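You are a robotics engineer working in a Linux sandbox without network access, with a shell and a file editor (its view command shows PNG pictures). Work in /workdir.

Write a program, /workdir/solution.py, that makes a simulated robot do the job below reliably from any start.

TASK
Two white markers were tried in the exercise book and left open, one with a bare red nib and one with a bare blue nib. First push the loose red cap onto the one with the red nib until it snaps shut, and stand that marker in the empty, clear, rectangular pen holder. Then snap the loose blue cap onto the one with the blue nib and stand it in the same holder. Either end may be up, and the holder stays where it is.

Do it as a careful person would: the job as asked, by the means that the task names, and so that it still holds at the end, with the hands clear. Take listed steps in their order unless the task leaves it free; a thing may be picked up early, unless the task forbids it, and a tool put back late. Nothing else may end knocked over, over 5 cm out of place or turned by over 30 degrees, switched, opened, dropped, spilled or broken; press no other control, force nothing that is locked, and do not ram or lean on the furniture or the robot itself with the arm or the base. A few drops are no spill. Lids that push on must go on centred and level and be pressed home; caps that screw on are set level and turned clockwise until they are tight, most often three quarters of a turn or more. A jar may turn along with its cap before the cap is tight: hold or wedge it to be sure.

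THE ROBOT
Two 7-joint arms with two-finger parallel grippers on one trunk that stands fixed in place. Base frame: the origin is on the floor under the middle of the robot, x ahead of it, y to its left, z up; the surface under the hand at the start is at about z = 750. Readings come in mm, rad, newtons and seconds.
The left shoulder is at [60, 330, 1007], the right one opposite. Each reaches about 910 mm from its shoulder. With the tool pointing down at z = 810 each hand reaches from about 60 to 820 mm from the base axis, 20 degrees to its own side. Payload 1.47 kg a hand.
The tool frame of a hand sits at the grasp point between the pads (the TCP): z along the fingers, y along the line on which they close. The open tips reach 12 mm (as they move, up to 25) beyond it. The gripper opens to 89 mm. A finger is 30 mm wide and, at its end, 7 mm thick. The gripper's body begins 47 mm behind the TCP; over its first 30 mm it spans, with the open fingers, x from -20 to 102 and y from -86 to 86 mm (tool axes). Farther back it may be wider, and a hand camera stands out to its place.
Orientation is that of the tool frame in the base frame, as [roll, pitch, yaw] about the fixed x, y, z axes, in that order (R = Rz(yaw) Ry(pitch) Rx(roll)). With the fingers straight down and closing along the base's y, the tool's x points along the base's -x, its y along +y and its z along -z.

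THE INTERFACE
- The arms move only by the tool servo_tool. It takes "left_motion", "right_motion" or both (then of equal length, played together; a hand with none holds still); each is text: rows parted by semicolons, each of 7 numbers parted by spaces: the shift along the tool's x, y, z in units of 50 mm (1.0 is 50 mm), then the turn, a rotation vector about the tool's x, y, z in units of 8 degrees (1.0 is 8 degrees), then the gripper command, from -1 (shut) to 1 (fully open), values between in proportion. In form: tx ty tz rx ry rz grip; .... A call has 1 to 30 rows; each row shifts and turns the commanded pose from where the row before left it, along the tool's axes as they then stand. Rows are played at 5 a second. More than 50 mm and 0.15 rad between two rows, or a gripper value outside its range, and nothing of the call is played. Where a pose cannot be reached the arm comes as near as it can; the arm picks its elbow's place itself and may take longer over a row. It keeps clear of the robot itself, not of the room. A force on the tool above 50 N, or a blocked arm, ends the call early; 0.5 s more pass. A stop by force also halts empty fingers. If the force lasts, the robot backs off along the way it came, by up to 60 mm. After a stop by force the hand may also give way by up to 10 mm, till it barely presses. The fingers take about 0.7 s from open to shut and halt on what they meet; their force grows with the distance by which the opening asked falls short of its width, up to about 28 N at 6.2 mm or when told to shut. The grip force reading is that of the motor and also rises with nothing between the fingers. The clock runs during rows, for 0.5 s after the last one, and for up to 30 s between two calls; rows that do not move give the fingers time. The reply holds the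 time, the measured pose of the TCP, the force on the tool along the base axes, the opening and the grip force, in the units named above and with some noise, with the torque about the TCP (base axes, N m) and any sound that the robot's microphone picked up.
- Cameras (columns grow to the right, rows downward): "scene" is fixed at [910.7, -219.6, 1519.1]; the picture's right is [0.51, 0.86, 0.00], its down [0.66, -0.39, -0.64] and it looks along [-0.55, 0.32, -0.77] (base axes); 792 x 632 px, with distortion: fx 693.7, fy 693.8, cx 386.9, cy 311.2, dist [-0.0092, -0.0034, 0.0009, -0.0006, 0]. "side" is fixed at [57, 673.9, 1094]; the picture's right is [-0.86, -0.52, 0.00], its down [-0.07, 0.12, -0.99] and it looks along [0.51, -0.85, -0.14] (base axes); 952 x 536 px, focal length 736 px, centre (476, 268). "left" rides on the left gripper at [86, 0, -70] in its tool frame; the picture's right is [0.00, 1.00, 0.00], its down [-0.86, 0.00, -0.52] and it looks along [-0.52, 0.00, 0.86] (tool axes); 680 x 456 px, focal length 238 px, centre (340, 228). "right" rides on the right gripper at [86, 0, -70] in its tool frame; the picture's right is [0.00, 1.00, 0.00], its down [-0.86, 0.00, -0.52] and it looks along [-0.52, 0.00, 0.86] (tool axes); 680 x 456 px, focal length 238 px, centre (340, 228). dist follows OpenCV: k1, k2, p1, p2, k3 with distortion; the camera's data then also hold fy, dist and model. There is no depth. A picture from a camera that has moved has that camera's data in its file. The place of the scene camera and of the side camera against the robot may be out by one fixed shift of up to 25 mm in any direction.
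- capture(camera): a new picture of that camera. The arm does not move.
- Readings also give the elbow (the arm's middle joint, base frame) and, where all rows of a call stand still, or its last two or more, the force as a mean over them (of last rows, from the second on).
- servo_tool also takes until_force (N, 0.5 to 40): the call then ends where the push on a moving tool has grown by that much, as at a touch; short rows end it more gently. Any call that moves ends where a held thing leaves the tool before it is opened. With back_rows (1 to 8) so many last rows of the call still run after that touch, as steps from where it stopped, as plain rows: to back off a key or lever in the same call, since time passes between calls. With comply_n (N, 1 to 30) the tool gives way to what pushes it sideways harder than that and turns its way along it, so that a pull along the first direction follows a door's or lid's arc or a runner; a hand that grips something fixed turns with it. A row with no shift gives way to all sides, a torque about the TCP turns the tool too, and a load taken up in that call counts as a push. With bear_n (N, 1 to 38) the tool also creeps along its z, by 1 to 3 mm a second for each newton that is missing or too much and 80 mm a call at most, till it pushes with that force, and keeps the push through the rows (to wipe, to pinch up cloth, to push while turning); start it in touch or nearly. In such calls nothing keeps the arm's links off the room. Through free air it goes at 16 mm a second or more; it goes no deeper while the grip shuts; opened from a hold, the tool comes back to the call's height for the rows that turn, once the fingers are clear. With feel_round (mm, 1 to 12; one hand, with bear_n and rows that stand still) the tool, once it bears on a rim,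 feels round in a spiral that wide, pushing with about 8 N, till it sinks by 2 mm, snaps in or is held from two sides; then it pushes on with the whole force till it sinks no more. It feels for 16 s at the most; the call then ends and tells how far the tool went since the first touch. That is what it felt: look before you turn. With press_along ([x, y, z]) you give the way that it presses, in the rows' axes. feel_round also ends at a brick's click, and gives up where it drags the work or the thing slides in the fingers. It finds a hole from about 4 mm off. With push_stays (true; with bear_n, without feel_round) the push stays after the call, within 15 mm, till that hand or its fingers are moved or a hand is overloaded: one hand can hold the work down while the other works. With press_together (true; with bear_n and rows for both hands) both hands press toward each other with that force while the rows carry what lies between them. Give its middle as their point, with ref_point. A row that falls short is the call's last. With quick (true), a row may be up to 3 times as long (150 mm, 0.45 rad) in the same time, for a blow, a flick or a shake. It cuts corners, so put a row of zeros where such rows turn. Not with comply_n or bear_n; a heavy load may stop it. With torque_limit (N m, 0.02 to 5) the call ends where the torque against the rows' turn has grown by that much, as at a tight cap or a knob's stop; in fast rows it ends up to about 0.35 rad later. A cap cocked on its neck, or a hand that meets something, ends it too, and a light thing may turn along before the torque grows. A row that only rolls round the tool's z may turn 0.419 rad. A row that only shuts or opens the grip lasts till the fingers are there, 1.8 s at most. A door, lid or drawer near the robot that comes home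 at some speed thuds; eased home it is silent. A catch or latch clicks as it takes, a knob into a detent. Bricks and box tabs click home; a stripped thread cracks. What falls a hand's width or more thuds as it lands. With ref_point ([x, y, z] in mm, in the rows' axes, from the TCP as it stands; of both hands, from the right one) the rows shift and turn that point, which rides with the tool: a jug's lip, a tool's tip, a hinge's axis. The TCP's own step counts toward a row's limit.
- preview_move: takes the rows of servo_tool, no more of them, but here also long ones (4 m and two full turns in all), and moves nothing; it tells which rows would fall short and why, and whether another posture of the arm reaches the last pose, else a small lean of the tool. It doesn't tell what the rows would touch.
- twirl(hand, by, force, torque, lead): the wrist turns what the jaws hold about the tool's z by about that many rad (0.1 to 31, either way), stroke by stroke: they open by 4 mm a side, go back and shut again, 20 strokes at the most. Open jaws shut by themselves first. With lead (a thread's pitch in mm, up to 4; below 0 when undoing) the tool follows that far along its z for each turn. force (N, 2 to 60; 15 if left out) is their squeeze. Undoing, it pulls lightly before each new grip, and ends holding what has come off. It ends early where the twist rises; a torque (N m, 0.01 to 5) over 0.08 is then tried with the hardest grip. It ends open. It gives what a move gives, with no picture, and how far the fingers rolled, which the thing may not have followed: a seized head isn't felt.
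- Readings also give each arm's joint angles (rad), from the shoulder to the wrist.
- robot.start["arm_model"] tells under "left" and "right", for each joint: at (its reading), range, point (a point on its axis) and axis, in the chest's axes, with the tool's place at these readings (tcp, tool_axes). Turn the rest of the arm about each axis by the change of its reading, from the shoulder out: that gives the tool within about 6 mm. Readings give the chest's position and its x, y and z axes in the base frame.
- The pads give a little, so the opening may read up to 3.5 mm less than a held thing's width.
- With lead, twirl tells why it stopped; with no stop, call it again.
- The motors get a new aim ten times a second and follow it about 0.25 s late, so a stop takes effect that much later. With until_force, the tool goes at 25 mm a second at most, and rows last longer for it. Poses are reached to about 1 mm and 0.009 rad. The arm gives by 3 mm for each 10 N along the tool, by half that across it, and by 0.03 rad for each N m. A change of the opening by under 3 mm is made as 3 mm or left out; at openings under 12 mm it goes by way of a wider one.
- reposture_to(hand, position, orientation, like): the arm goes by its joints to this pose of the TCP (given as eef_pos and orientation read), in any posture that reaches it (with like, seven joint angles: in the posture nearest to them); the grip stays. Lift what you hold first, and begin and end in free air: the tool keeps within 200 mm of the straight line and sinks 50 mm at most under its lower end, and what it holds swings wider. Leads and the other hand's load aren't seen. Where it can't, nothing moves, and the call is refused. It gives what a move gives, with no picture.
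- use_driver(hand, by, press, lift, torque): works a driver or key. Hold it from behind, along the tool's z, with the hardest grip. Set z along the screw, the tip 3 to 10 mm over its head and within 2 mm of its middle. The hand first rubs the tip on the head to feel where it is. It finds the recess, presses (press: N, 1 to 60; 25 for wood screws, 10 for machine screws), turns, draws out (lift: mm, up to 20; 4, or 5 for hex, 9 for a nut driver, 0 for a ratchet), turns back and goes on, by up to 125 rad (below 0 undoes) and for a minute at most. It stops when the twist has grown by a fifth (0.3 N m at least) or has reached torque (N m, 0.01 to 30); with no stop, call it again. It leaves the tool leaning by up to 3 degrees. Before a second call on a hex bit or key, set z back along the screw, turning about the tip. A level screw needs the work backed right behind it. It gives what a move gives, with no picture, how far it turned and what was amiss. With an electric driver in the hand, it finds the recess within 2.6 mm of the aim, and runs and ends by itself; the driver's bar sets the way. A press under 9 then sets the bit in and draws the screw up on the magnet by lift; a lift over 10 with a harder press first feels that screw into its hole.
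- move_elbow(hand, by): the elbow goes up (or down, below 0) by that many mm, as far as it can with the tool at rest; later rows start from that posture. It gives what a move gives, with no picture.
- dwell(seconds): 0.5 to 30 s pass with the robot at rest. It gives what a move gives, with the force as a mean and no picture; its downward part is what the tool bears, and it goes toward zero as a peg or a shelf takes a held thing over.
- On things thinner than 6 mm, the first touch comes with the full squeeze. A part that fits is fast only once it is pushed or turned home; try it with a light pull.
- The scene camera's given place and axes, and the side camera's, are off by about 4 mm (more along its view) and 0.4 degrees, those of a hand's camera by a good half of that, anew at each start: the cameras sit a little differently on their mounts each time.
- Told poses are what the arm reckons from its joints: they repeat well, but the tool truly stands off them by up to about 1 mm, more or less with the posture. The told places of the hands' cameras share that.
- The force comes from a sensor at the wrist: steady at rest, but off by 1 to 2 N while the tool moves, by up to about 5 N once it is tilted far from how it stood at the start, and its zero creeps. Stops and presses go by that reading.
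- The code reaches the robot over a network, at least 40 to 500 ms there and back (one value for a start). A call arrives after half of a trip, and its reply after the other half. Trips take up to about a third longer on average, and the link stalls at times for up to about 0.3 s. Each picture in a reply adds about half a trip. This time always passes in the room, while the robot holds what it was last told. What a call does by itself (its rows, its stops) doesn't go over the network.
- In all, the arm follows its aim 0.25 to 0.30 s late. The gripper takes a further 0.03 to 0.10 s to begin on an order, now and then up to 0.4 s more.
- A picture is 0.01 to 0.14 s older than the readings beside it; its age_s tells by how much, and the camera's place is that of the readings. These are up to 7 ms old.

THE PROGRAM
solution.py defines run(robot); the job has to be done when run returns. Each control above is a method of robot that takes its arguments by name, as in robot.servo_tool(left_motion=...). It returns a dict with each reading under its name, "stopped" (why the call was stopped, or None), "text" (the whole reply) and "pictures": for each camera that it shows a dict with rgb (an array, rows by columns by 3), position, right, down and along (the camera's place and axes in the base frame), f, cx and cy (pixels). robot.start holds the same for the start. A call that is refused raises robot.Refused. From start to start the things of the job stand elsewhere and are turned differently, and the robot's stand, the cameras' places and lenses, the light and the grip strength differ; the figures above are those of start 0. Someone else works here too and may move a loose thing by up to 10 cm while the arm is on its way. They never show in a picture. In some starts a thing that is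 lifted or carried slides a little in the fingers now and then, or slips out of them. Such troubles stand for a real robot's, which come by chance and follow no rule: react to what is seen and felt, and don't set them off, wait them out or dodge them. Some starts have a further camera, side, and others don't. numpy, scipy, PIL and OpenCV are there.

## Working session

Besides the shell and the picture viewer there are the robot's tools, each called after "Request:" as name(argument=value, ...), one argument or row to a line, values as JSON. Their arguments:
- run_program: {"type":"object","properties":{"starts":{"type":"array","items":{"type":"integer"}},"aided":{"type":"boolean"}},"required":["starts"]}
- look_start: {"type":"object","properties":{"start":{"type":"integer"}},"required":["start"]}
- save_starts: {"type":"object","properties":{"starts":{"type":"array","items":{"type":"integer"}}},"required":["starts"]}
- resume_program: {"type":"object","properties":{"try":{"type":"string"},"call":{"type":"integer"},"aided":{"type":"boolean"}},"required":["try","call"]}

Start 0 reads:
clock: 0.0
left_eef_pos: [339.7, 194.6, 1119.5]
left_orientation: [3.141, 0.0, 3.142]
left_wrist_force: [0.0, 0.0, 0.0]
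left_wrist_torque: [0.0, 0.0, 0.0]
left_opening: 88.8
left_finger_force: 0.1
left_joint angles: [1.112, -0.627, -0.433, 2.094, -0.25, 1.627, -2.403]
left_elbow: [20.9, 459.0, 1272.1]
right_eef_pos: [371.7, -122.7, 1098.3]
right_orientation: [3.141, 0.0, 3.141]
right_wrist_force: [0.0, 0.0, 0.0]
right_wrist_torque: [0.0, 0.0, 0.0]
right_opening: 88.8
right_finger_force: 0.2
right_joint angles: [1.021, -0.372, -0.346, 2.009, -0.124, 1.485, -2.435]
right_elbow: [43.9, -391.0, 1298.1]
chest position: [0.1, 0.0, 1007.0]
chest axes: [[1.0, -0.0002, 0.0], [0.0002, 1.0, 0.0], [0.0, 0.0, 1.0]]
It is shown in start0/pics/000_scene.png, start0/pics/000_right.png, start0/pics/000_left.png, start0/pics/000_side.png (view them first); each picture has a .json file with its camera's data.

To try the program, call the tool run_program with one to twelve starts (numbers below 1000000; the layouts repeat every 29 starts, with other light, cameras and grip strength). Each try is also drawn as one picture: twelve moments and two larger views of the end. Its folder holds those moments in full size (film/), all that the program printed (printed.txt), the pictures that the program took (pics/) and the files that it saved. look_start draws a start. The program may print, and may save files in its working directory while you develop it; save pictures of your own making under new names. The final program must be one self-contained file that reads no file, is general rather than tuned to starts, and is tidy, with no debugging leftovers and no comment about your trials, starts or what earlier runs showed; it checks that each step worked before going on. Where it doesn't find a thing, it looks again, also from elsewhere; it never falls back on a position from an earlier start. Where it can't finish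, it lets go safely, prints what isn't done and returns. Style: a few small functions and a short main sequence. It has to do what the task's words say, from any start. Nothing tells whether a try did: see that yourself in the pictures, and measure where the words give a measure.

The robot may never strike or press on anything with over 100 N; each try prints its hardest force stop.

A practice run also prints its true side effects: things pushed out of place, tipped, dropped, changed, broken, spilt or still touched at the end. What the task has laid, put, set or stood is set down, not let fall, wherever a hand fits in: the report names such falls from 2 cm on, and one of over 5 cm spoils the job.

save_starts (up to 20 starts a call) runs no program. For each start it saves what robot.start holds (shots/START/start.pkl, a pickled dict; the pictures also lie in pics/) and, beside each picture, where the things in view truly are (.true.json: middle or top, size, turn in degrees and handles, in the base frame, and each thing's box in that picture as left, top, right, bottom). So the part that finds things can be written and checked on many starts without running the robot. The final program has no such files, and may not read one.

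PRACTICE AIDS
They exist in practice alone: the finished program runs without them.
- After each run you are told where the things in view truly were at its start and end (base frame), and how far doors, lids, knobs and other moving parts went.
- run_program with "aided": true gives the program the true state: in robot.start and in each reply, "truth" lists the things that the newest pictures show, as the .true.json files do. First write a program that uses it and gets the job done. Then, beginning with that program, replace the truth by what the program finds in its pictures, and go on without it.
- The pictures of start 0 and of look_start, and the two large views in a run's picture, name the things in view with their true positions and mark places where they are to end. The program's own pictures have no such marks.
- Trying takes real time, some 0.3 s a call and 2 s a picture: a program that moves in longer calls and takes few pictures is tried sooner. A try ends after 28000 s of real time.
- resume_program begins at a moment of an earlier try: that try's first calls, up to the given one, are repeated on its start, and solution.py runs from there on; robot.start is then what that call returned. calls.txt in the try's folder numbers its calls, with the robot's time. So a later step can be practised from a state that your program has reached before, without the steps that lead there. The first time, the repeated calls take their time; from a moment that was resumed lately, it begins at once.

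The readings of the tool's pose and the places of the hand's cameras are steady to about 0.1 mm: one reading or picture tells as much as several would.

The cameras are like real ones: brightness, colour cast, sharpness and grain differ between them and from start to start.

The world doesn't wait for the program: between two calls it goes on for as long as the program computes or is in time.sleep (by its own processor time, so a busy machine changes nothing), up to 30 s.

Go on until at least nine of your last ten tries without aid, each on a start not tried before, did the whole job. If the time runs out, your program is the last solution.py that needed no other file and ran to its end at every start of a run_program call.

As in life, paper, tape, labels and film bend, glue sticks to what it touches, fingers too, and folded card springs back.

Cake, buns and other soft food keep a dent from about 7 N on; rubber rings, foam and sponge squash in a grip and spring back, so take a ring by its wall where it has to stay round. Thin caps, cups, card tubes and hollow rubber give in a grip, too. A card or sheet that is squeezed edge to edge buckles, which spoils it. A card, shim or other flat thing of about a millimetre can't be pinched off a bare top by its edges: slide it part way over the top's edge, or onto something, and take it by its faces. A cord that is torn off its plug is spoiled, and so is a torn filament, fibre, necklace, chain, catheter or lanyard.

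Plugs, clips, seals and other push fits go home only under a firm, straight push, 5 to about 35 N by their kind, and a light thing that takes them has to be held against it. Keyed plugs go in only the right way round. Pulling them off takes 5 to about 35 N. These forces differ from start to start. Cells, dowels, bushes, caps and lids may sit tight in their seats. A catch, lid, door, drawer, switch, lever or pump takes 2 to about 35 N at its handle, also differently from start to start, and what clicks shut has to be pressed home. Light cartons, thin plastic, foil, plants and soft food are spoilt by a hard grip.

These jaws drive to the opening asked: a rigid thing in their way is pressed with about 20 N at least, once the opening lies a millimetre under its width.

```bash
cd /workdir; ls -laR . | head -50; cat start0/pics/*.json; nproc; free -g; python3 -V; pip list 2>/dev/null
```

```text
.:
total 16
drwxr-xr-x  4 agent agent 4096 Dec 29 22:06 .
drwxr-xr-x 22 root  root  4096 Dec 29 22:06 ..
drwxr-xr-x  2 agent agent 4096 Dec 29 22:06 pics
drwxr-xr-x  3 agent agent 4096 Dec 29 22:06 start0

./pics:
total 8
drwxr-xr-x 2 agent agent 4096 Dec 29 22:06 .
drwxr-xr-x 4 agent agent 4096 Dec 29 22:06 ..

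./start0:
total 12
drwxr-xr-x 3 agent agent 4096 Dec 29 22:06 .
drwxr-xr-x 4 agent agent 4096 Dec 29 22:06 ..
drwxr-xr-x 2 agent agent 4096 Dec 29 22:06 pics

./start0/pics:
total 2016
drwxr-xr-x 2 agent agent   4096 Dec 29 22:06 .
drwxr-xr-x 3 agent agent   4096 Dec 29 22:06 ..
-rw-r--r-- 1 agent agent    191 Jan  1  1970 000_left.json
-rw-r--r-- 1 agent agent 416010 Jan  1  1970 000_left.png
-rw-r--r-- 1 agent agent    192 Jan  1  1970 000_right.json
-rw-r--r-- 1 agent agent 444560 Jan  1  1970 000_right.png
-rw-r--r-- 1 agent agent    276 Jan  1  1970 000_scene.json
-rw-r--r-- 1 agent agent 621800 Jan  1  1970 000_scene.png
-rw-r--r-- 1 agent agent    195 Jan  1  1970 000_side.json
-rw-r--r-- 1 agent agent 550962 Jan  1  1970 000_side.png
{"position": [253.8, 195.7, 1189.3], "right": [0.0003, 1.0, 0.0], "down": [0.8571, -0.0003, 0.5153], "along": [0.5153, -0.0001, -0.8571], "f": 237.5, "cx": 340.0, "cy": 228.0, "age_s": 0.019}{"position": [285.8, -122.5, 1168.4], "right": [0.0003, 1.0, 0.0001], "down": [0.8574, -0.0003, 0.5146], "along": [0.5146, -0.0, -0.8574], "f": 237.5, "cx": 340.0, "cy": 228.0, "age_s": 0.024}{"position": [910.7, -219.6, 1519.1], "right": [0.5067, 0.8621, 0.0], "down": [0.6621, -0.3891, -0.6405], "along": [-0.5522, 0.3246, -0.7679], "f": 693.7, "cx": 386.9, "cy": 311.2, "fy": 693.8, "dist": [-0.0092, -0.0034, 0.0009, -0.0006, 0], "model": "radial", "age_s": 0.055}{"position": [57.0, 673.9, 1094.0], "right": [-0.8572, -0.5151, 0.0], "down": [-0.0703, 0.117, -0.9906], "along": [0.5102, -0.8491, -0.1365], "f": 736.3, "cx": 476.0, "cy": 268.0, "age_s": 0.109}2
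               total        used        free      shared  buff/cache   available
Mem:               3           0           3           0           0           3
Swap:              0           0           0
Python 3.13.15
```

View /workdir/start0/pics/000_scene.png

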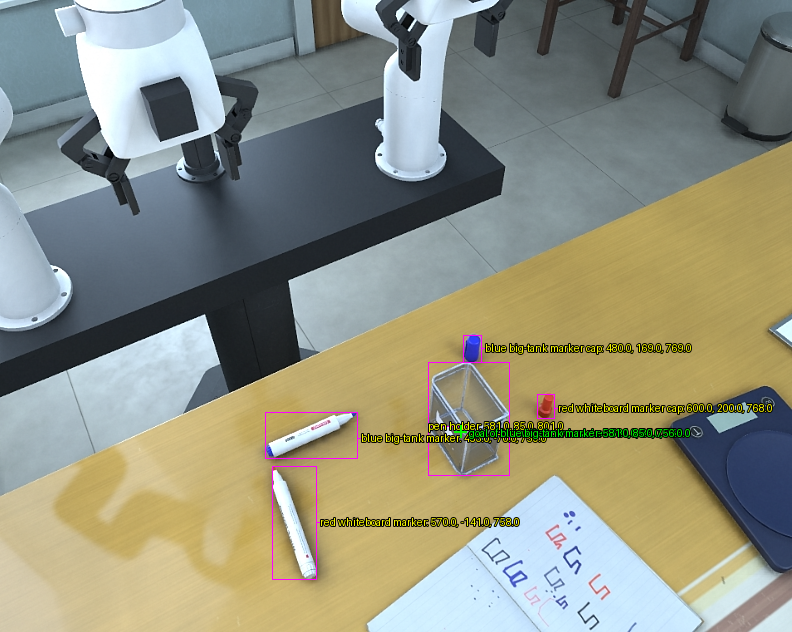

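View /workdir/start0/pics/000_right.png

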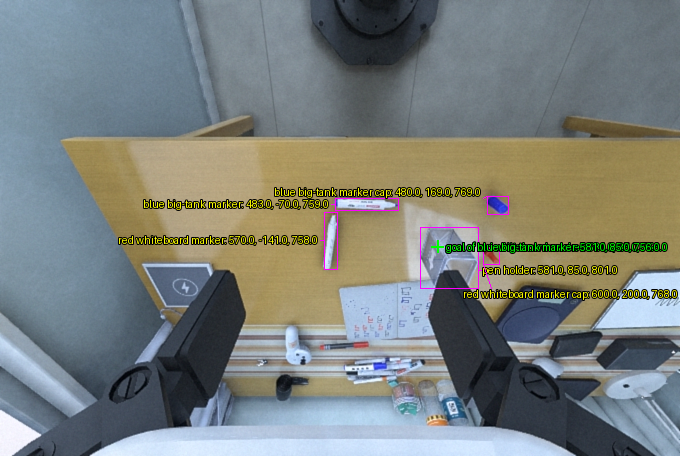

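View /workdir/start0/pics/000_left.png

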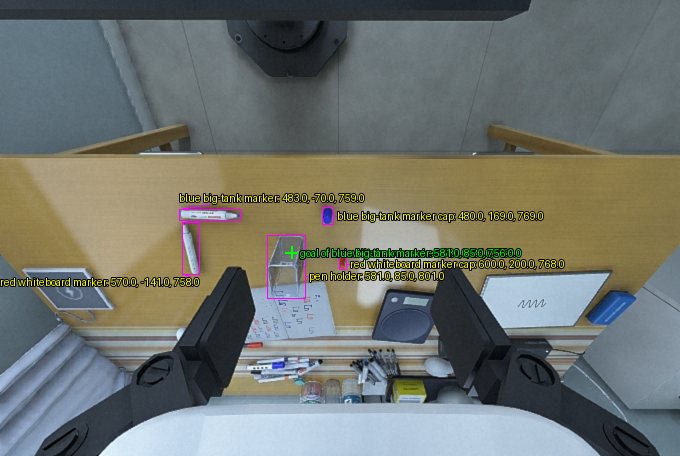

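View /workdir/start0/pics/000_side.png

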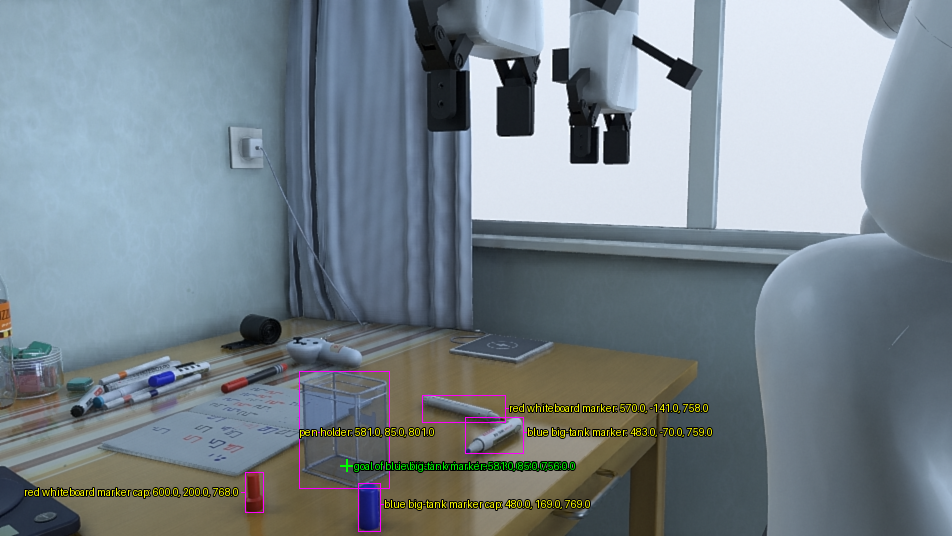

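Request:
save_starts(
  starts=[0,1,2,3,4,5,6,7,8,9,10,11,12,13,14,15,16,17,18,19],
)

```text
shots/0: start.pkl, pics/000_scene.true.json, pics/000_right.true.json, pics/000_left.true.json, pics/000_side.true.json
shots/1: start.pkl, pics/000_scene.true.json, pics/000_right.true.json, pics/000_left.true.json, pics/000_side.true.json
shots/2: start.pkl, pics/000_scene.true.json, pics/000_right.true.json, pics/000_left.true.json, pics/000_side.true.json
shots/3: start.pkl, pics/000_scene.true.json, pics/000_right.true.json, pics/000_left.true.json, pics/000_side.true.json
shots/4: start.pkl, pics/000_scene.true.json, pics/000_right.true.json, pics/000_left.true.json, pics/000_side.true.json
shots/5: start.pkl, pics/000_scene.true.json, pics/000_right.true.json, pics/000_left.true.json, pics/000_side.true.json
shots/6: start.pkl, pics/000_scene.true.json, pics/000_right.true.json, pics/000_left.true.json, pics/000_side.true.json
shots/7: start.pkl, pics/000_scene.true.json, pics/000_right.true.json, pics/000_left.true.json, pics/000_side.true.json
shots/8: start.pkl, pics/000_scene.true.json, pics/000_right.true.json, pics/000_left.true.json, pics/000_side.true.json
shots/9: start.pkl, pics/000_scene.true.json, pics/000_right.true.json, pics/000_left.true.json, pics/000_side.true.json
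shots/10: start.pkl, pics/000_scene.true.json, pics/000_right.true.json, pics/000_left.true.json, pics/000_side.true.json
shots/11: start.pkl, pics/000_scene.true.json, pics/000_right.true.json, pics/000_left.true.json, pics/000_side.true.json
shots/12: start.pkl, pics/000_scene.true.json, pics/000_right.true.json, pics/000_left.true.json, pics/000_side.true.json
shots/13: start.pkl, pics/000_scene.true.json, pics/000_right.true.json, pics/000_left.true.json, pics/000_side.true.json
shots/14: start.pkl, pics/000_scene.true.json, pics/000_right.true.json, pics/000_left.true.json, pics/000_side.true.json
shots/15: start.pkl, pics/000_scene.true.json, pics/000_right.true.json, pics/000_left.true.json, pics/000_side.true.json
shots/16: start.pkl, pics/000_scene.true.json, pics/000_right.true.json, pics/000_left.true.json, pics/000_side.true.json
shots/17: start.pkl, pics/000_scene.true.json, pics/000_right.true.json, pics/000_left.true.json, pics/000_side.true.json
shots/18: start.pkl, pics/000_scene.true.json, pics/000_right.true.json, pics/000_left.true.json, pics/000_side.true.json
shots/19: start.pkl, pics/000_scene.true.json, pics/000_right.true.json, pics/000_left.true.json, pics/000_side.true.json
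```

Request:
save_starts(
  starts=[20,21,22,23,24,25,26,27,28],
)

```text
shots/20: start.pkl, pics/000_scene.true.json, pics/000_right.true.json, pics/000_left.true.json, pics/000_side.true.json
shots/21: start.pkl, pics/000_scene.true.json, pics/000_right.true.json, pics/000_left.true.json, pics/000_side.true.json
shots/22: start.pkl, pics/000_scene.true.json, pics/000_right.true.json, pics/000_left.true.json, pics/000_side.true.json
shots/23: start.pkl, pics/000_scene.true.json, pics/000_right.true.json, pics/000_left.true.json, pics/000_side.true.json
shots/24: start.pkl, pics/000_scene.true.json, pics/000_right.true.json, pics/000_left.true.json, pics/000_side.true.json
shots/25: start.pkl, pics/000_scene.true.json, pics/000_right.true.json, pics/000_left.true.json, pics/000_side.true.json
shots/26: start.pkl, pics/000_scene.true.json, pics/000_right.true.json, pics/000_left.true.json, pics/000_side.true.json
shots/27: start.pkl, pics/000_scene.true.json, pics/000_right.true.json, pics/000_left.true.json, pics/000_side.true.json
shots/28: start.pkl, pics/000_scene.true.json, pics/000_right.true.json, pics/000_left.true.json, pics/000_side.true.json
```

```bash
cd /workdir; ls shots/0 shots/0/pics; cat shots/0/pics/000_scene.true.json; echo; python3 -c "
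import pickle
d=pickle.load(open('shots/0/start.pkl','rb'))
for k,v in d.items():
    if k=='pictures':
        for c,p in v.items(): print(c,{a:(b.shape if hasattr(b,'shape') and a=='rgb' else b) for a,b in p.items()})
    else: print(k,repr(v))
import numpy,scipy,cv2,PIL
print(numpy.__version__,scipy.__version__,cv2.__version__,PIL.__version__)
"
```

```text
shots/0:
pics
start.pkl

shots/0/pics:
000_left.json
000_left.png
000_left.true.json
000_right.json
000_right.png
000_right.true.json
000_scene.json
000_scene.png
000_scene.true.json
000_side.json
000_side.png
000_side.true.json
{"time_s": 0.0, "things": [{"name": "red whiteboard marker", "centre": [570.0, -141.0, 758.0], "size": [16.0, 16.0, 141.0], "yaw": 117.0, "tilt": 90, "foot_top_z": [750.0, 766.0], "box": [272, 466, 316, 579]}, {"name": "pen holder", "centre": [581.0, 85.0, 801.0], "size": [84.0, 55.0, 102.0], "yaw": 178.0, "tilt": 0, "foot_top_z": [750.0, 852.0], "box": [428, 362, 509, 475]}, {"name": "blue big-tank marker", "centre": [483.0, -70.0, 759.0], "size": [18.0, 18.0, 120.0], "yaw": 86.0, "tilt": 90, "foot_top_z": [750.0, 768.0], "box": [265, 412, 357, 458]}, {"name": "blue big-tank marker cap", "centre": [480.0, 169.0, 769.0], "size": [20.0, 19.0, 39.0], "yaw": -90.0, "tilt": 0, "foot_top_z": [750.0, 789.0], "box": [463, 335, 481, 362]}, {"name": "red whiteboard marker cap", "centre": [600.0, 200.0, 768.0], "size": [16.0, 16.0, 36.0], "yaw": -90.0, "tilt": 0, "foot_top_z": [750.0, 786.0], "box": [537, 394, 554, 418]}]}
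stopped None
text 'clock: 0.0\nleft_eef_pos: [339.7, 194.6, 1119.5]\nleft_orientation: [3.141, 0.0, 3.142]\nleft_wrist_force: [0.0, 0.0, 0.0]\nleft_wrist_torque: [0.0, 0.0, 0.0]\nleft_opening: 88.8\nleft_finger_force: 0.1\nleft_joint angles: [1.112, -0.627, -0.433, 2.094, -0.25, 1.627, -2.403]\nleft_elbow: [20.9, 459.0, 1272.1]\nright_eef_pos: [371.7, -122.7, 1098.3]\nright_orientation: [3.141, 0.0, 3.141]\nright_wrist_force: [0.0, 0.0, 0.0]\nright_wrist_torque: [0.0, 0.0, 0.0]\nright_opening: 88.8\nright_finger_force: 0.2\nright_joint angles: [1.021, -0.372, -0.346, 2.009, -0.124, 1.485, -2.435]\nright_elbow: [43.9, -391.0, 1298.1]\nchest position: [0.1, 0.0, 1007.0]\nchest axes: [[1.0, -0.0002, 0.0], [0.0002, 1.0, 0.0], [0.0, 0.0, 1.0]]'
clock 0.0
left_eef_pos [339.7, 194.6, 1119.5]
left_orientation [3.141, 0.0, 3.142]
left_wrist_force [0.0, 0.0, 0.0]
left_wrist_torque [0.0, 0.0, 0.0]
left_opening 88.8
left_finger_force 0.1
left_joint angles [1.112, -0.627, -0.433, 2.094, -0.25, 1.627, -2.403]
left_elbow [20.9, 459.0, 1272.1]
right_eef_pos [371.7, -122.7, 1098.3]
right_orientation [3.141, 0.0, 3.141]
right_wrist_force [0.0, 0.0, 0.0]
right_wrist_torque [0.0, 0.0, 0.0]
right_opening 88.8
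right_finger_force 0.2
right_joint angles [1.021, -0.372, -0.346, 2.009, -0.124, 1.485, -2.435]
right_elbow [43.9, -391.0, 1298.1]
chest position [0.1, 0.0, 1007.0]
chest axes [[1.0, -0.0002, 0.0], [0.0002, 1.0, 0.0], [0.0, 0.0, 1.0]]
scene {'position': array([ 910.7, -219.6, 1519.1]), 'right': array([0.5067, 0.8621, 0.    ]), 'down': array([ 0.6621, -0.3891, -0.6405]), 'along': array([-0.5522,  0.3246, -0.7679]), 'f': 693.7, 'cx': 386.9, 'cy': 311.2, 'fy': 693.8, 'dist': array([-0.0092, -0.0034,  0.0009, -0.0006,  0.    ]), 'model': 'radial', 'age_s': 0.055, 'rgb': (632, 792, 3)}
right {'position': array([ 285.8, -122.5, 1168.4]), 'right': array([3.e-04, 1.e+00, 1.e-04]), 'down': array([ 8.574e-01, -3.000e-04,  5.146e-01]), 'along': array([ 0.5146, -0.    , -0.8574]), 'f': 237.5, 'cx': 340.0, 'cy': 228.0, 'age_s': 0.024, 'rgb': (456, 680, 3)}
left {'position': array([ 253.8,  195.7, 1189.3]), 'right': array([3.e-04, 1.e+00, 0.e+00]), 'down': array([ 8.571e-01, -3.000e-04,  5.153e-01]), 'along': array([ 5.153e-01, -1.000e-04, -8.571e-01]), 'f': 237.5, 'cx': 340.0, 'cy': 228.0, 'age_s': 0.019, 'rgb': (456, 680, 3)}
side {'position': array([  57. ,  673.9, 1094. ]), 'right': array([-0.8572, -0.5151,  0.    ]), 'down': array([-0.0703,  0.117 , -0.9906]), 'along': array([ 0.5102, -0.8491, -0.1365]), 'f': 736.3, 'cx': 476.0, 'cy': 268.0, 'age_s': 0.109, 'rgb': (536, 952, 3)}
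arm_model {'left': {'at': [1.11143, -0.62675, -0.43371, 2.09474, -0.24958, 1.62612, -2.40332], 'range': [[-3.05433, 3.05433], [-2.02458, 2.05949], [-3.05433, 3.05433], [-0.05236, 3.15905], [-3.05433, 3.05433], [-1.65806, 3.10669], [-3.05433, 3.05433]], 'point': [[60.0, 330.0, 0.0], [60.0, 330.0, 0.0], [-16.2, 484.0, 237.3], [20.7, 459.2, 265.3], [283.4, 246.0, 359.3], [283.4, 246.0, 359.3], [339.6, 194.8, 262.3]], 'axis': [[0.0, 0.0, -1.0], [0.8963, 0.4434, 0.0], [0.2601, -0.5257, -0.81], [0.6624, 0.7074, -0.2464], [-0.7384, 0.6721, -0.0555], [0.6731, 0.7395, 0.0002], [-0.0003, 0.0001, 1.0]], 'slides': [False, False, False, False, False, False, False], 'tcp': [339.7, 194.8, 112.5], 'tool_axes': [[-1.0, 0.0002, -0.0003], [0.0002, 1.0, -0.0001], [0.0003, -0.0001, -1.0]]}, 'right': {'at': [1.02102, -0.37176, -0.34627, 2.00887, -0.12374, 1.4851, -2.43404], 'range': [[-3.05433, 3.05433], [-2.02458, 2.05949], [-3.05433, 3.05433], [-0.05236, 3.15905], [-3.05433, 3.05433], [-1.65806, 3.10669], [-3.05433, 3.05433]], 'point': [[60.0, -330.0, 0.0], [60.0, -330.0, 0.0], [4.4, -420.7, 273.0], [43.6, -390.8, 290.9], [314.2, -172.1, 338.2], [314.2, -172.1, 338.2], [372.0, -122.7, 241.2]], 'axis': [[0.0, 0.0, 1.0], [-0.8526, 0.5225, 0.0], [-0.1898, -0.3097, 0.9317], [-0.6368, 0.7611, 0.1233], [0.7572, 0.6475, -0.0858], [-0.6499, 0.76, 0.0002], [-0.0003, 0.0, -1.0]], 'slides': [False, False, False, False, False, False, False], 'tcp': [371.9, -122.7, 91.4], 'tool_axes': [[-1.0, 0.0001, 0.0003], [0.0001, 1.0, 0.0], [-0.0003, 0.0, -1.0]]}}
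2.3.5 1.16.1 4.12.0 12.3.0
```

```bash
cd /workdir; cat > truthlib.py <<'E'
import json,glob,pickle
def truth(s):
    T={}
    for f in glob.glob(f'shots/{s}/pics/*.true.json'):
        for t in json.load(open(f))['things']: T[t['name']]=t
    return T
def start(s): return pickle.load(open(f'shots/{s}/start.pkl','rb'))
E
python3 -c "
from truthlib import *
for s in range(29):
    d=start(s)
    print(s,list(d['pictures']),d['left_eef_pos'],d['right_eef_pos'],d['chest position'],d['arm_model']['left']['point'][0], d['pictures']['left']['f'],d['pictures']['left']['rgb'].shape)
    for n,t in sorted(truth(s).items()): print('    ',n,t['centre'],t['size'],t['yaw'],t['tilt'],t['foot_top_z'])
"
```

```text
0 ['scene', 'right', 'left', 'side'] [339.7, 194.6, 1119.5] [371.7, -122.7, 1098.3] [0.1, 0.0, 1007.0] [60.0, 330.0, 0.0] 237.5 (456, 680, 3)
     blue big-tank marker [483.0, -70.0, 759.0] [18.0, 18.0, 120.0] 86.0 90 [750.0, 768.0]
     blue big-tank marker cap [480.0, 169.0, 769.0] [20.0, 19.0, 39.0] -90.0 0 [750.0, 789.0]
     pen holder [581.0, 85.0, 801.0] [84.0, 55.0, 102.0] 178.0 0 [750.0, 852.0]
     red whiteboard marker [570.0, -141.0, 758.0] [16.0, 16.0, 141.0] 117.0 90 [750.0, 766.0]
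     red whiteboard marker cap [600.0, 200.0, 768.0] [16.0, 16.0, 36.0] -90.0 0 [750.0, 786.0]
1 ['scene', 'right', 'left', 'side'] [352.6, 170.5, 1127.4] [382.0, -86.0, 1117.7] [-0.0, -0.0, 1007.0] [60.0, 330.0, 0.0] 237.5 (456, 680, 3)
     blue big-tank marker [433.0, -70.0, 759.0] [18.0, 18.0, 120.0] 86.0 90 [750.0, 768.0]
     blue big-tank marker cap [430.0, 169.0, 769.0] [20.0, 19.0, 39.0] -90.0 0 [750.0, 789.0]
     pen holder [568.0, 103.0, 801.0] [84.0, 55.0, 102.0] 9.0 0 [750.0, 852.0]
     red whiteboard marker [520.0, -141.0, 758.0] [16.0, 16.0, 141.0] 117.0 90 [750.0, 766.0]
     red whiteboard marker cap [550.0, 200.0, 768.0] [16.0, 16.0, 36.0] -90.0 0 [750.0, 786.0]
2 ['scene', 'right', 'left', 'side'] [375.2, 110.6, 1064.4] [338.7, -196.6, 1112.1] [0.0, -0.0, 1007.1] [60.0, 330.0, 0.0] 237.5 (456, 680, 3)
     blue big-tank marker [483.0, -170.0, 759.0] [18.0, 18.0, 120.0] 86.0 90 [750.0, 768.0]
     blue big-tank marker cap [480.0, 69.0, 769.0] [20.0, 19.0, 39.0] -90.0 0 [750.0, 789.0]
     pen holder [503.0, -11.0, 801.0] [84.0, 55.0, 102.0] -123.0 0 [750.0, 852.0]
     red whiteboard marker [570.0, -241.0, 758.0] [16.0, 16.0, 141.0] 117.0 90 [750.0, 766.0]
     red whiteboard marker cap [600.0, 100.0, 768.0] [16.0, 16.0, 36.0] -90.0 0 [750.0, 786.0]
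3 ['scene', 'right', 'left', 'side'] [363.5, 146.1, 1156.6] [416.8, -200.7, 1070.2] [-0.1, 0.2, 1006.9] [60.0, 330.0, 0.0] 237.5 (456, 680, 3)
     blue big-tank marker [533.0, -120.0, 759.0] [18.0, 18.0, 120.0] 86.0 90 [750.0, 768.0]
     blue big-tank marker cap [530.0, 119.0, 769.0] [20.0, 19.0, 39.0] -90.0 0 [750.0, 789.0]
     pen holder [657.0, 85.0, 801.0] [84.0, 55.0, 102.0] 90.0 0 [750.0, 852.0]
     red whiteboard marker [620.0, -191.0, 758.0] [16.0, 16.0, 141.0] 117.0 90 [750.0, 766.0]
4 ['scene', 'right', 'left', 'side'] [375.0, 113.3, 1116.3] [406.2, -221.9, 1078.4] [0.0, 0.2, 1007.1] [60.0, 330.0, 0.0] 237.5 (456, 680, 3)
     blue big-tank marker [483.0, -170.0, 759.0] [18.0, 18.0, 120.0] 86.0 90 [750.0, 768.0]
     blue big-tank marker cap [480.0, 69.0, 769.0] [20.0, 19.0, 39.0] -90.0 0 [750.0, 789.0]
     pen holder [548.0, -2.0, 801.0] [84.0, 55.0, 102.0] -107.0 0 [750.0, 852.0]
     red whiteboard marker [570.0, -241.0, 758.0] [16.0, 16.0, 141.0] 117.0 90 [750.0, 766.0]
     red whiteboard marker cap [600.0, 100.0, 768.0] [16.0, 16.0, 36.0] -90.0 0 [750.0, 786.0]
5 ['scene', 'right', 'left', 'side'] [381.5, 88.3, 1131.3] [361.4, -149.4, 1115.5] [0.2, 0.1, 1007.0] [60.0, 330.0, 0.0] 237.5 (456, 680, 3)
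     blue big-tank marker [483.0, -170.0, 759.0] [18.0, 18.0, 120.0] 86.0 90 [750.0, 768.0]
     blue big-tank marker cap [480.0, 69.0, 769.0] [20.0, 19.0, 39.0] -90.0 0 [750.0, 789.0]
     pen holder [611.0, 17.0, 801.0] [84.0, 55.0, 102.0] -6.0 0 [750.0, 852.0]
     red whiteboard marker [570.0, -241.0, 758.0] [16.0, 16.0, 141.0] 117.0 90 [750.0, 766.0]
     red whiteboard marker cap [600.0, 100.0, 768.0] [16.0, 16.0, 36.0] -90.0 0 [750.0, 786.0]
6 ['scene', 'right', 'left', 'side'] [421.1, 192.5, 1066.2] [405.9, -223.2, 1095.5] [-0.0, -0.1, 1007.1] [60.0, 330.0, 0.0] 237.5 (456, 680, 3)
     blue big-tank marker [433.0, -120.0, 759.0] [18.0, 18.0, 120.0] 86.0 90 [750.0, 768.0]
     blue big-tank marker cap [430.0, 119.0, 769.0] [20.0, 19.0, 39.0] -90.0 0 [750.0, 789.0]
     pen holder [525.0, -70.0, 801.0] [84.0, 55.0, 102.0] 126.0 0 [750.0, 852.0]
     red whiteboard marker [520.0, -191.0, 758.0] [16.0, 16.0, 141.0] 117.0 90 [750.0, 766.0]
     red whiteboard marker cap [550.0, 150.0, 768.0] [16.0, 16.0, 36.0] -90.0 0 [750.0, 786.0]Traceback (most recent call last):
  File "<string>", line 6, in <module>
    for n,t in sorted(truth(s).items()): print('    ',n,t['centre'],t['size'],t['yaw'],t['tilt'],t['foot_top_z'])
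                                                                    ~^^^^^^^^
KeyError: 'size'
```

```bash
cd /workdir; python3 -c "
from truthlib import *
for s in range(6,29):
    d=start(s)
    print(s,list(d['pictures']),d['left_eef_pos'],d['right_eef_pos'],d['chest position'][2])
    for n,t in sorted(truth(s).items()): print('    ',n[:4],n[-3:],t.get('centre'),t.get('yaw'),t.get('tilt'),t.get('foot_top_z')) if 'size' in t else print('   ',t)
"
```

```text
6 ['scene', 'right', 'left', 'side'] [421.1, 192.5, 1066.2] [405.9, -223.2, 1095.5] 1007.1
     blue ker [433.0, -120.0, 759.0] 86.0 90 [750.0, 768.0]
     blue cap [430.0, 119.0, 769.0] -90.0 0 [750.0, 789.0]
     pen  der [525.0, -70.0, 801.0] 126.0 0 [750.0, 852.0]
     red  ker [520.0, -191.0, 758.0] 117.0 90 [750.0, 766.0]
     red  cap [550.0, 150.0, 768.0] -90.0 0 [750.0, 786.0]
    {'name': 'scale tare key', 'centre': [673.0, 285.0, 766.0], 'handles': [[673.0, 285.0, 768.0]], 'moves': 'slides', 'axis': [0.0, 0.0, -1.0], 'now': -0.0, 'shut_open': [0.0, 2.0], 'box': [380, 272, 389, 279]}
7 ['scene', 'right', 'left', 'side'] [368.4, 134.3, 1089.0] [365.0, -142.6, 1109.1] 1006.9
     blue ker [533.0, -120.0, 759.0] 86.0 90 [750.0, 768.0]
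     blue cap [530.0, 119.0, 769.0] -90.0 0 [750.0, 789.0]
     pen  der [511.0, 5.0, 801.0] -178.0 0 [750.0, 852.0]
     red  ker [620.0, -191.0, 758.0] 117.0 90 [750.0, 766.0]
     red  cap [650.0, 150.0, 768.0] -90.0 0 [750.0, 786.0]
8 ['scene', 'right', 'left', 'side'] [396.2, 238.8, 1097.4] [379.8, -95.9, 1082.4] 1006.9
     blue ker [483.0, -70.0, 759.0] 86.0 90 [750.0, 768.0]
     blue cap [480.0, 169.0, 769.0] -90.0 0 [750.0, 789.0]
     pen  der [499.0, 57.0, 801.0] 151.0 0 [750.0, 852.0]
     red  ker [570.0, -141.0, 758.0] 117.0 90 [750.0, 766.0]
     red  cap [600.0, 200.0, 768.0] -90.0 0 [750.0, 786.0]
9 ['scene', 'right', 'left', 'side'] [356.5, 163.5, 1110.9] [350.5, -174.2, 1118.1] 1006.9
     blue ker [533.0, -120.0, 759.0] 86.0 90 [750.0, 768.0]
     blue cap [530.0, 119.0, 769.0] -90.0 0 [750.0, 789.0]
     pen  der [624.0, 35.0, 801.0] -91.0 0 [750.0, 852.0]
     red  ker [620.0, -191.0, 758.0] 117.0 90 [750.0, 766.0]
10 ['scene', 'right', 'left', 'side'] [369.3, 129.7, 1140.9] [355.7, -164.1, 1118.9] 1007.0
     blue ker [483.0, -120.0, 759.0] 86.0 90 [750.0, 768.0]
     blue cap [480.0, 119.0, 769.0] -90.0 0 [750.0, 789.0]
     pen  der [496.0, 15.0, 801.0] 23.0 0 [750.0, 852.0]
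     red  ker [570.0, -191.0, 758.0] 117.0 90 [750.0, 766.0]
     red  cap [600.0, 150.0, 768.0] -90.0 0 [750.0, 786.0]
11 ['scene', 'right', 'left', 'side'] [377.5, 266.7, 1107.5] [374.5, -114.4, 1065.5] 1006.9
     blue ker [433.0, -70.0, 759.0] 86.0 90 [750.0, 768.0]
     blue cap [430.0, 169.0, 769.0] -90.0 0 [750.0, 789.0]
     pen  der [499.0, 278.0, 801.0] -150.0 0 [750.0, 852.0]
     red  ker [520.0, -141.0, 758.0] 117.0 90 [750.0, 766.0]
     red  cap [550.0, 200.0, 768.0] -90.0 0 [750.0, 786.0]
12 ['scene', 'right', 'left', 'side'] [358.0, 157.9, 1155.0] [415.1, -205.7, 1063.0] 1006.9
     blue ker [533.0, -120.0, 759.0] 86.0 90 [750.0, 768.0]
     blue cap [530.0, 119.0, 769.0] -90.0 0 [750.0, 789.0]
     pen  der [616.0, 78.0, 801.0] -173.0 0 [750.0, 852.0]
     red  ker [620.0, -191.0, 758.0] 117.0 90 [750.0, 766.0]
13 ['scene', 'right', 'left', 'side'] [411.9, 210.9, 1092.7] [373.2, -118.4, 1079.4] 1007.1
     blue ker [533.0, -120.0, 759.0] 86.0 90 [750.0, 768.0]
     blue cap [530.0, 119.0, 769.0] -90.0 0 [750.0, 789.0]
     pen  der [458.0, 61.0, 801.0] 137.0 0 [750.0, 852.0]
     red  ker [620.0, -191.0, 758.0] 117.0 90 [750.0, 766.0]
     red  cap [650.0, 150.0, 768.0] -90.0 0 [750.0, 786.0]
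14 ['scene', 'right', 'left', 'side'] [436.5, 154.1, 1066.0] [342.7, -189.7, 1171.8] 1007.0
     blue ker [533.0, -170.0, 759.0] 86.0 90 [750.0, 768.0]
     blue cap [530.0, 69.0, 769.0] -90.0 0 [750.0, 789.0]
     pen  der [472.0, -34.0, 801.0] 29.0 0 [750.0, 852.0]
     red  ker [620.0, -241.0, 758.0] 117.0 90 [750.0, 766.0]
     red  cap [650.0, 100.0, 768.0] -90.0 0 [750.0, 786.0]
15 ['scene', 'right', 'left', 'side'] [353.5, 168.3, 1164.1] [369.5, -129.8, 1071.7] 1006.9
     blue ker [483.0, -70.0, 759.0] 86.0 90 [750.0, 768.0]
     blue cap [480.0, 169.0, 769.0] -90.0 0 [750.0, 789.0]
     pen  der [430.0, 86.0, 801.0] 97.0 0 [750.0, 852.0]
     red  ker [570.0, -141.0, 758.0] 117.0 90 [750.0, 766.0]
16 ['scene', 'right', 'left', 'side'] [368.2, 133.4, 1081.0] [361.9, -149.5, 1082.0] 1007.0
     blue ker [483.0, -120.0, 759.0] 86.0 90 [750.0, 768.0]
     blue cap [480.0, 119.0, 769.0] -90.0 0 [750.0, 789.0]
     pen  der [564.0, -83.0, 801.0] 32.0 0 [750.0, 852.0]
     red  ker [570.0, -191.0, 758.0] 117.0 90 [750.0, 766.0]
     red  cap [600.0, 150.0, 768.0] -90.0 0 [750.0, 786.0]
17 ['scene', 'right', 'left', 'side'] [372.5, 122.0, 1105.1] [348.2, -179.4, 1133.3] 1007.1
     blue ker [433.0, -120.0, 759.0] 86.0 90 [750.0, 768.0]
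     blue cap [430.0, 119.0, 769.0] -90.0 0 [750.0, 789.0]
     pen  der [352.0, -3.0, 801.0] -80.0 0 [750.0, 852.0]
     red  ker [520.0, -191.0, 758.0] 117.0 90 [750.0, 766.0]
     red  cap [550.0, 150.0, 768.0] -90.0 0 [750.0, 786.0]
18 ['scene', 'right', 'left', 'side'] [341.1, 192.8, 1162.7] [458.0, -658.5, 1103.2] 1006.9
     blue ker [533.0, -120.0, 759.0] 86.0 90 [750.0, 768.0]
     blue cap [530.0, 119.0, 769.0] -90.0 0 [750.0, 789.0]
     pen  der [672.0, 238.0, 801.0] -102.0 0 [750.0, 852.0]
     red  ker [620.0, -191.0, 758.0] 117.0 90 [750.0, 766.0]
19 ['scene', 'right', 'left', 'side'] [378.4, 100.9, 1105.2] [340.8, -192.4, 1128.2] 1007.0
     blue ker [533.0, -120.0, 759.0] 86.0 90 [750.0, 768.0]
     blue cap [530.0, 119.0, 769.0] -90.0 0 [750.0, 789.0]
     pen  der [682.0, -80.0, 801.0] 11.0 0 [750.0, 852.0]
     red  ker [620.0, -191.0, 758.0] 117.0 90 [750.0, 766.0]
     red  cap [650.0, 150.0, 768.0] -90.0 0 [750.0, 786.0]
20 ['scene', 'right', 'left', 'side'] [358.1, 158.7, 1129.2] [371.6, -122.4, 1101.3] 1007.0
     blue ker [483.0, -120.0, 759.0] 86.0 90 [750.0, 768.0]
     blue cap [480.0, 119.0, 769.0] -90.0 0 [750.0, 789.0]
     pen  der [510.0, 220.0, 801.0] -156.0 0 [750.0, 852.0]
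     red  ker [570.0, -191.0, 758.0] 117.0 90 [750.0, 766.0]
     red  cap [600.0, 150.0, 768.0] -90.0 0 [750.0, 786.0]
21 ['scene', 'right', 'left', 'side'] [363.2, 145.6, 1123.7] [438.1, -238.8, 1100.1] 1007.0
     blue ker [433.0, -120.0, 759.0] 86.0 90 [750.0, 768.0]
     blue cap [430.0, 119.0, 769.0] -90.0 0 [750.0, 789.0]
     pen  der [558.0, -26.0, 801.0] 45.0 0 [750.0, 852.0]
     red  ker [520.0, -191.0, 758.0] 117.0 90 [750.0, 766.0]
     red  cap [550.0, 150.0, 768.0] -90.0 0 [750.0, 786.0]
22 ['scene', 'right', 'left', 'side'] [392.0, 246.2, 1078.4] [370.3, -128.2, 1120.7] 1007.2
     blue ker [483.0, -70.0, 759.0] 86.0 90 [750.0, 768.0]
     blue cap [480.0, 169.0, 769.0] -90.0 0 [750.0, 789.0]
     pen  der [407.0, 37.0, 801.0] -64.0 0 [750.0, 852.0]
     red  ker [570.0, -141.0, 758.0] 117.0 90 [750.0, 766.0]
     red  cap [600.0, 200.0, 768.0] -90.0 0 [750.0, 786.0]
23 ['scene', 'right', 'left', 'side'] [359.2, 155.7, 1093.6] [376.1, -109.7, 1129.1] 1007.0
     blue ker [533.0, -70.0, 759.0] 86.0 90 [750.0, 768.0]
     blue cap [530.0, 169.0, 769.0] -90.0 0 [750.0, 789.0]
     pen  der [672.0, 41.0, 801.0] 138.0 0 [750.0, 852.0]
     red  ker [620.0, -141.0, 758.0] 117.0 90 [750.0, 766.0]
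     red  cap [650.0, 200.0, 768.0] -90.0 0 [750.0, 786.0]
24 ['scene', 'right', 'left', 'side'] [374.8, 114.3, 1139.7] [354.3, -165.2, 1118.3] 1006.8
     blue ker [483.0, -120.0, 759.0] 86.0 90 [750.0, 768.0]
     blue cap [480.0, 119.0, 769.0] -90.0 0 [750.0, 789.0]
     pen  der [638.0, 1.0, 801.0] 76.0 0 [750.0, 852.0]
     red  ker [570.0, -191.0, 758.0] 117.0 90 [750.0, 766.0]
     red  cap [600.0, 150.0, 768.0] -90.0 0 [750.0, 786.0]
25 ['scene', 'right', 'left', 'side'] [372.7, 120.0, 1146.7] [365.6, -139.6, 1148.1] 1007.0
     blue ker [483.0, -120.0, 759.0] 86.0 90 [750.0, 768.0]
     blue cap [480.0, 119.0, 769.0] -90.0 0 [750.0, 789.0]
     pen  der [452.0, 4.0, 801.0] -166.0 0 [750.0, 852.0]
     red  ker [570.0, -191.0, 758.0] 117.0 90 [750.0, 766.0]
     red  cap [600.0, 150.0, 768.0] -90.0 0 [750.0, 786.0]
26 ['scene', 'right', 'left', 'side'] [375.2, 111.5, 1158.0] [423.9, -272.9, 1122.7] 1007.1
     blue ker [533.0, -170.0, 759.0] 86.0 90 [750.0, 768.0]
     blue cap [530.0, 69.0, 769.0] -90.0 0 [750.0, 789.0]
     pen  der [463.0, 28.0, 801.0] 95.0 0 [750.0, 852.0]
     red  ker [620.0, -241.0, 758.0] 117.0 90 [750.0, 766.0]
27 ['scene', 'right', 'left', 'side'] [370.8, 125.5, 1159.2] [358.9, -157.1, 1165.0] 1007.0
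     blue ker [433.0, -120.0, 759.0] 86.0 90 [750.0, 768.0]
     blue cap [430.0, 119.0, 769.0] -90.0 0 [750.0, 789.0]
     pen  der [372.0, 20.0, 801.0] -161.0 0 [750.0, 852.0]
     red  ker [520.0, -191.0, 758.0] 117.0 90 [750.0, 766.0]
     red  cap [550.0, 150.0, 768.0] -90.0 0 [750.0, 786.0]
28 ['scene', 'right', 'left', 'side'] [428.5, 175.2, 1070.7] [365.1, -140.8, 1121.8] 1007.1
     blue ker [483.0, -120.0, 759.0] 86.0 90 [750.0, 768.0]
     blue cap [480.0, 119.0, 769.0] -90.0 0 [750.0, 789.0]
     pen  der [422.0, 11.0, 801.0] -158.0 0 [750.0, 852.0]
     red  ker [570.0, -191.0, 758.0] 117.0 90 [750.0, 766.0]
     red  cap [600.0, 150.0, 768.0] -90.0 0 [750.0, 786.0]
    {'name': 'scale tare key', 'centre': [723.0, 285.0, 766.0], 'handles': [[723.0, 285.0, 768.0]], 'moves': 'slides', 'axis': [0.0, 0.0, -1.0], 'now': -0.0, 'shut_open': [0.0, 2.0], 'box': [385, 286, 394, 292]}
```

```bash
cd /workdir; cat > mont.py <<'E'
import numpy as np,cv2
def montage(ims,cols,path,scale=1.0):
    h=max(i.shape[0] for i in ims);w=max(i.shape[1] for i in ims)
    rows=(len(ims)+cols-1)//cols
    M=np.zeros((rows*h,cols*w,3),np.uint8)
    for k,i in enumerate(ims):
        M[(k//cols)*h:(k//cols)*h+i.shape[0],(k%cols)*w:(k%cols)*w+i.shape[1]]=i
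    if scale!=1: M=cv2.resize(M,None,fx=scale,fy=scale,interpolation=cv2.INTER_AREA if scale<1 else cv2.INTER_CUBIC)
    cv2.imwrite(path,M[:,:,::-1])
E
mkdir -p v; python3 -c "
from truthlib import *;from mont import *
montage([start(s)['pictures']['scene']['rgb'] for s in range(1,13)],4,'v/m1.png',0.6)
montage([start(s)['pictures']['left']['rgb'] for s in range(1,10)],3,'v/m2.png',0.9)
d=start(0)['pictures']
montage([d['side']['rgb'][340:536,200:560]],1,'v/m3.png',4)
"
```

```text
(no output)
```

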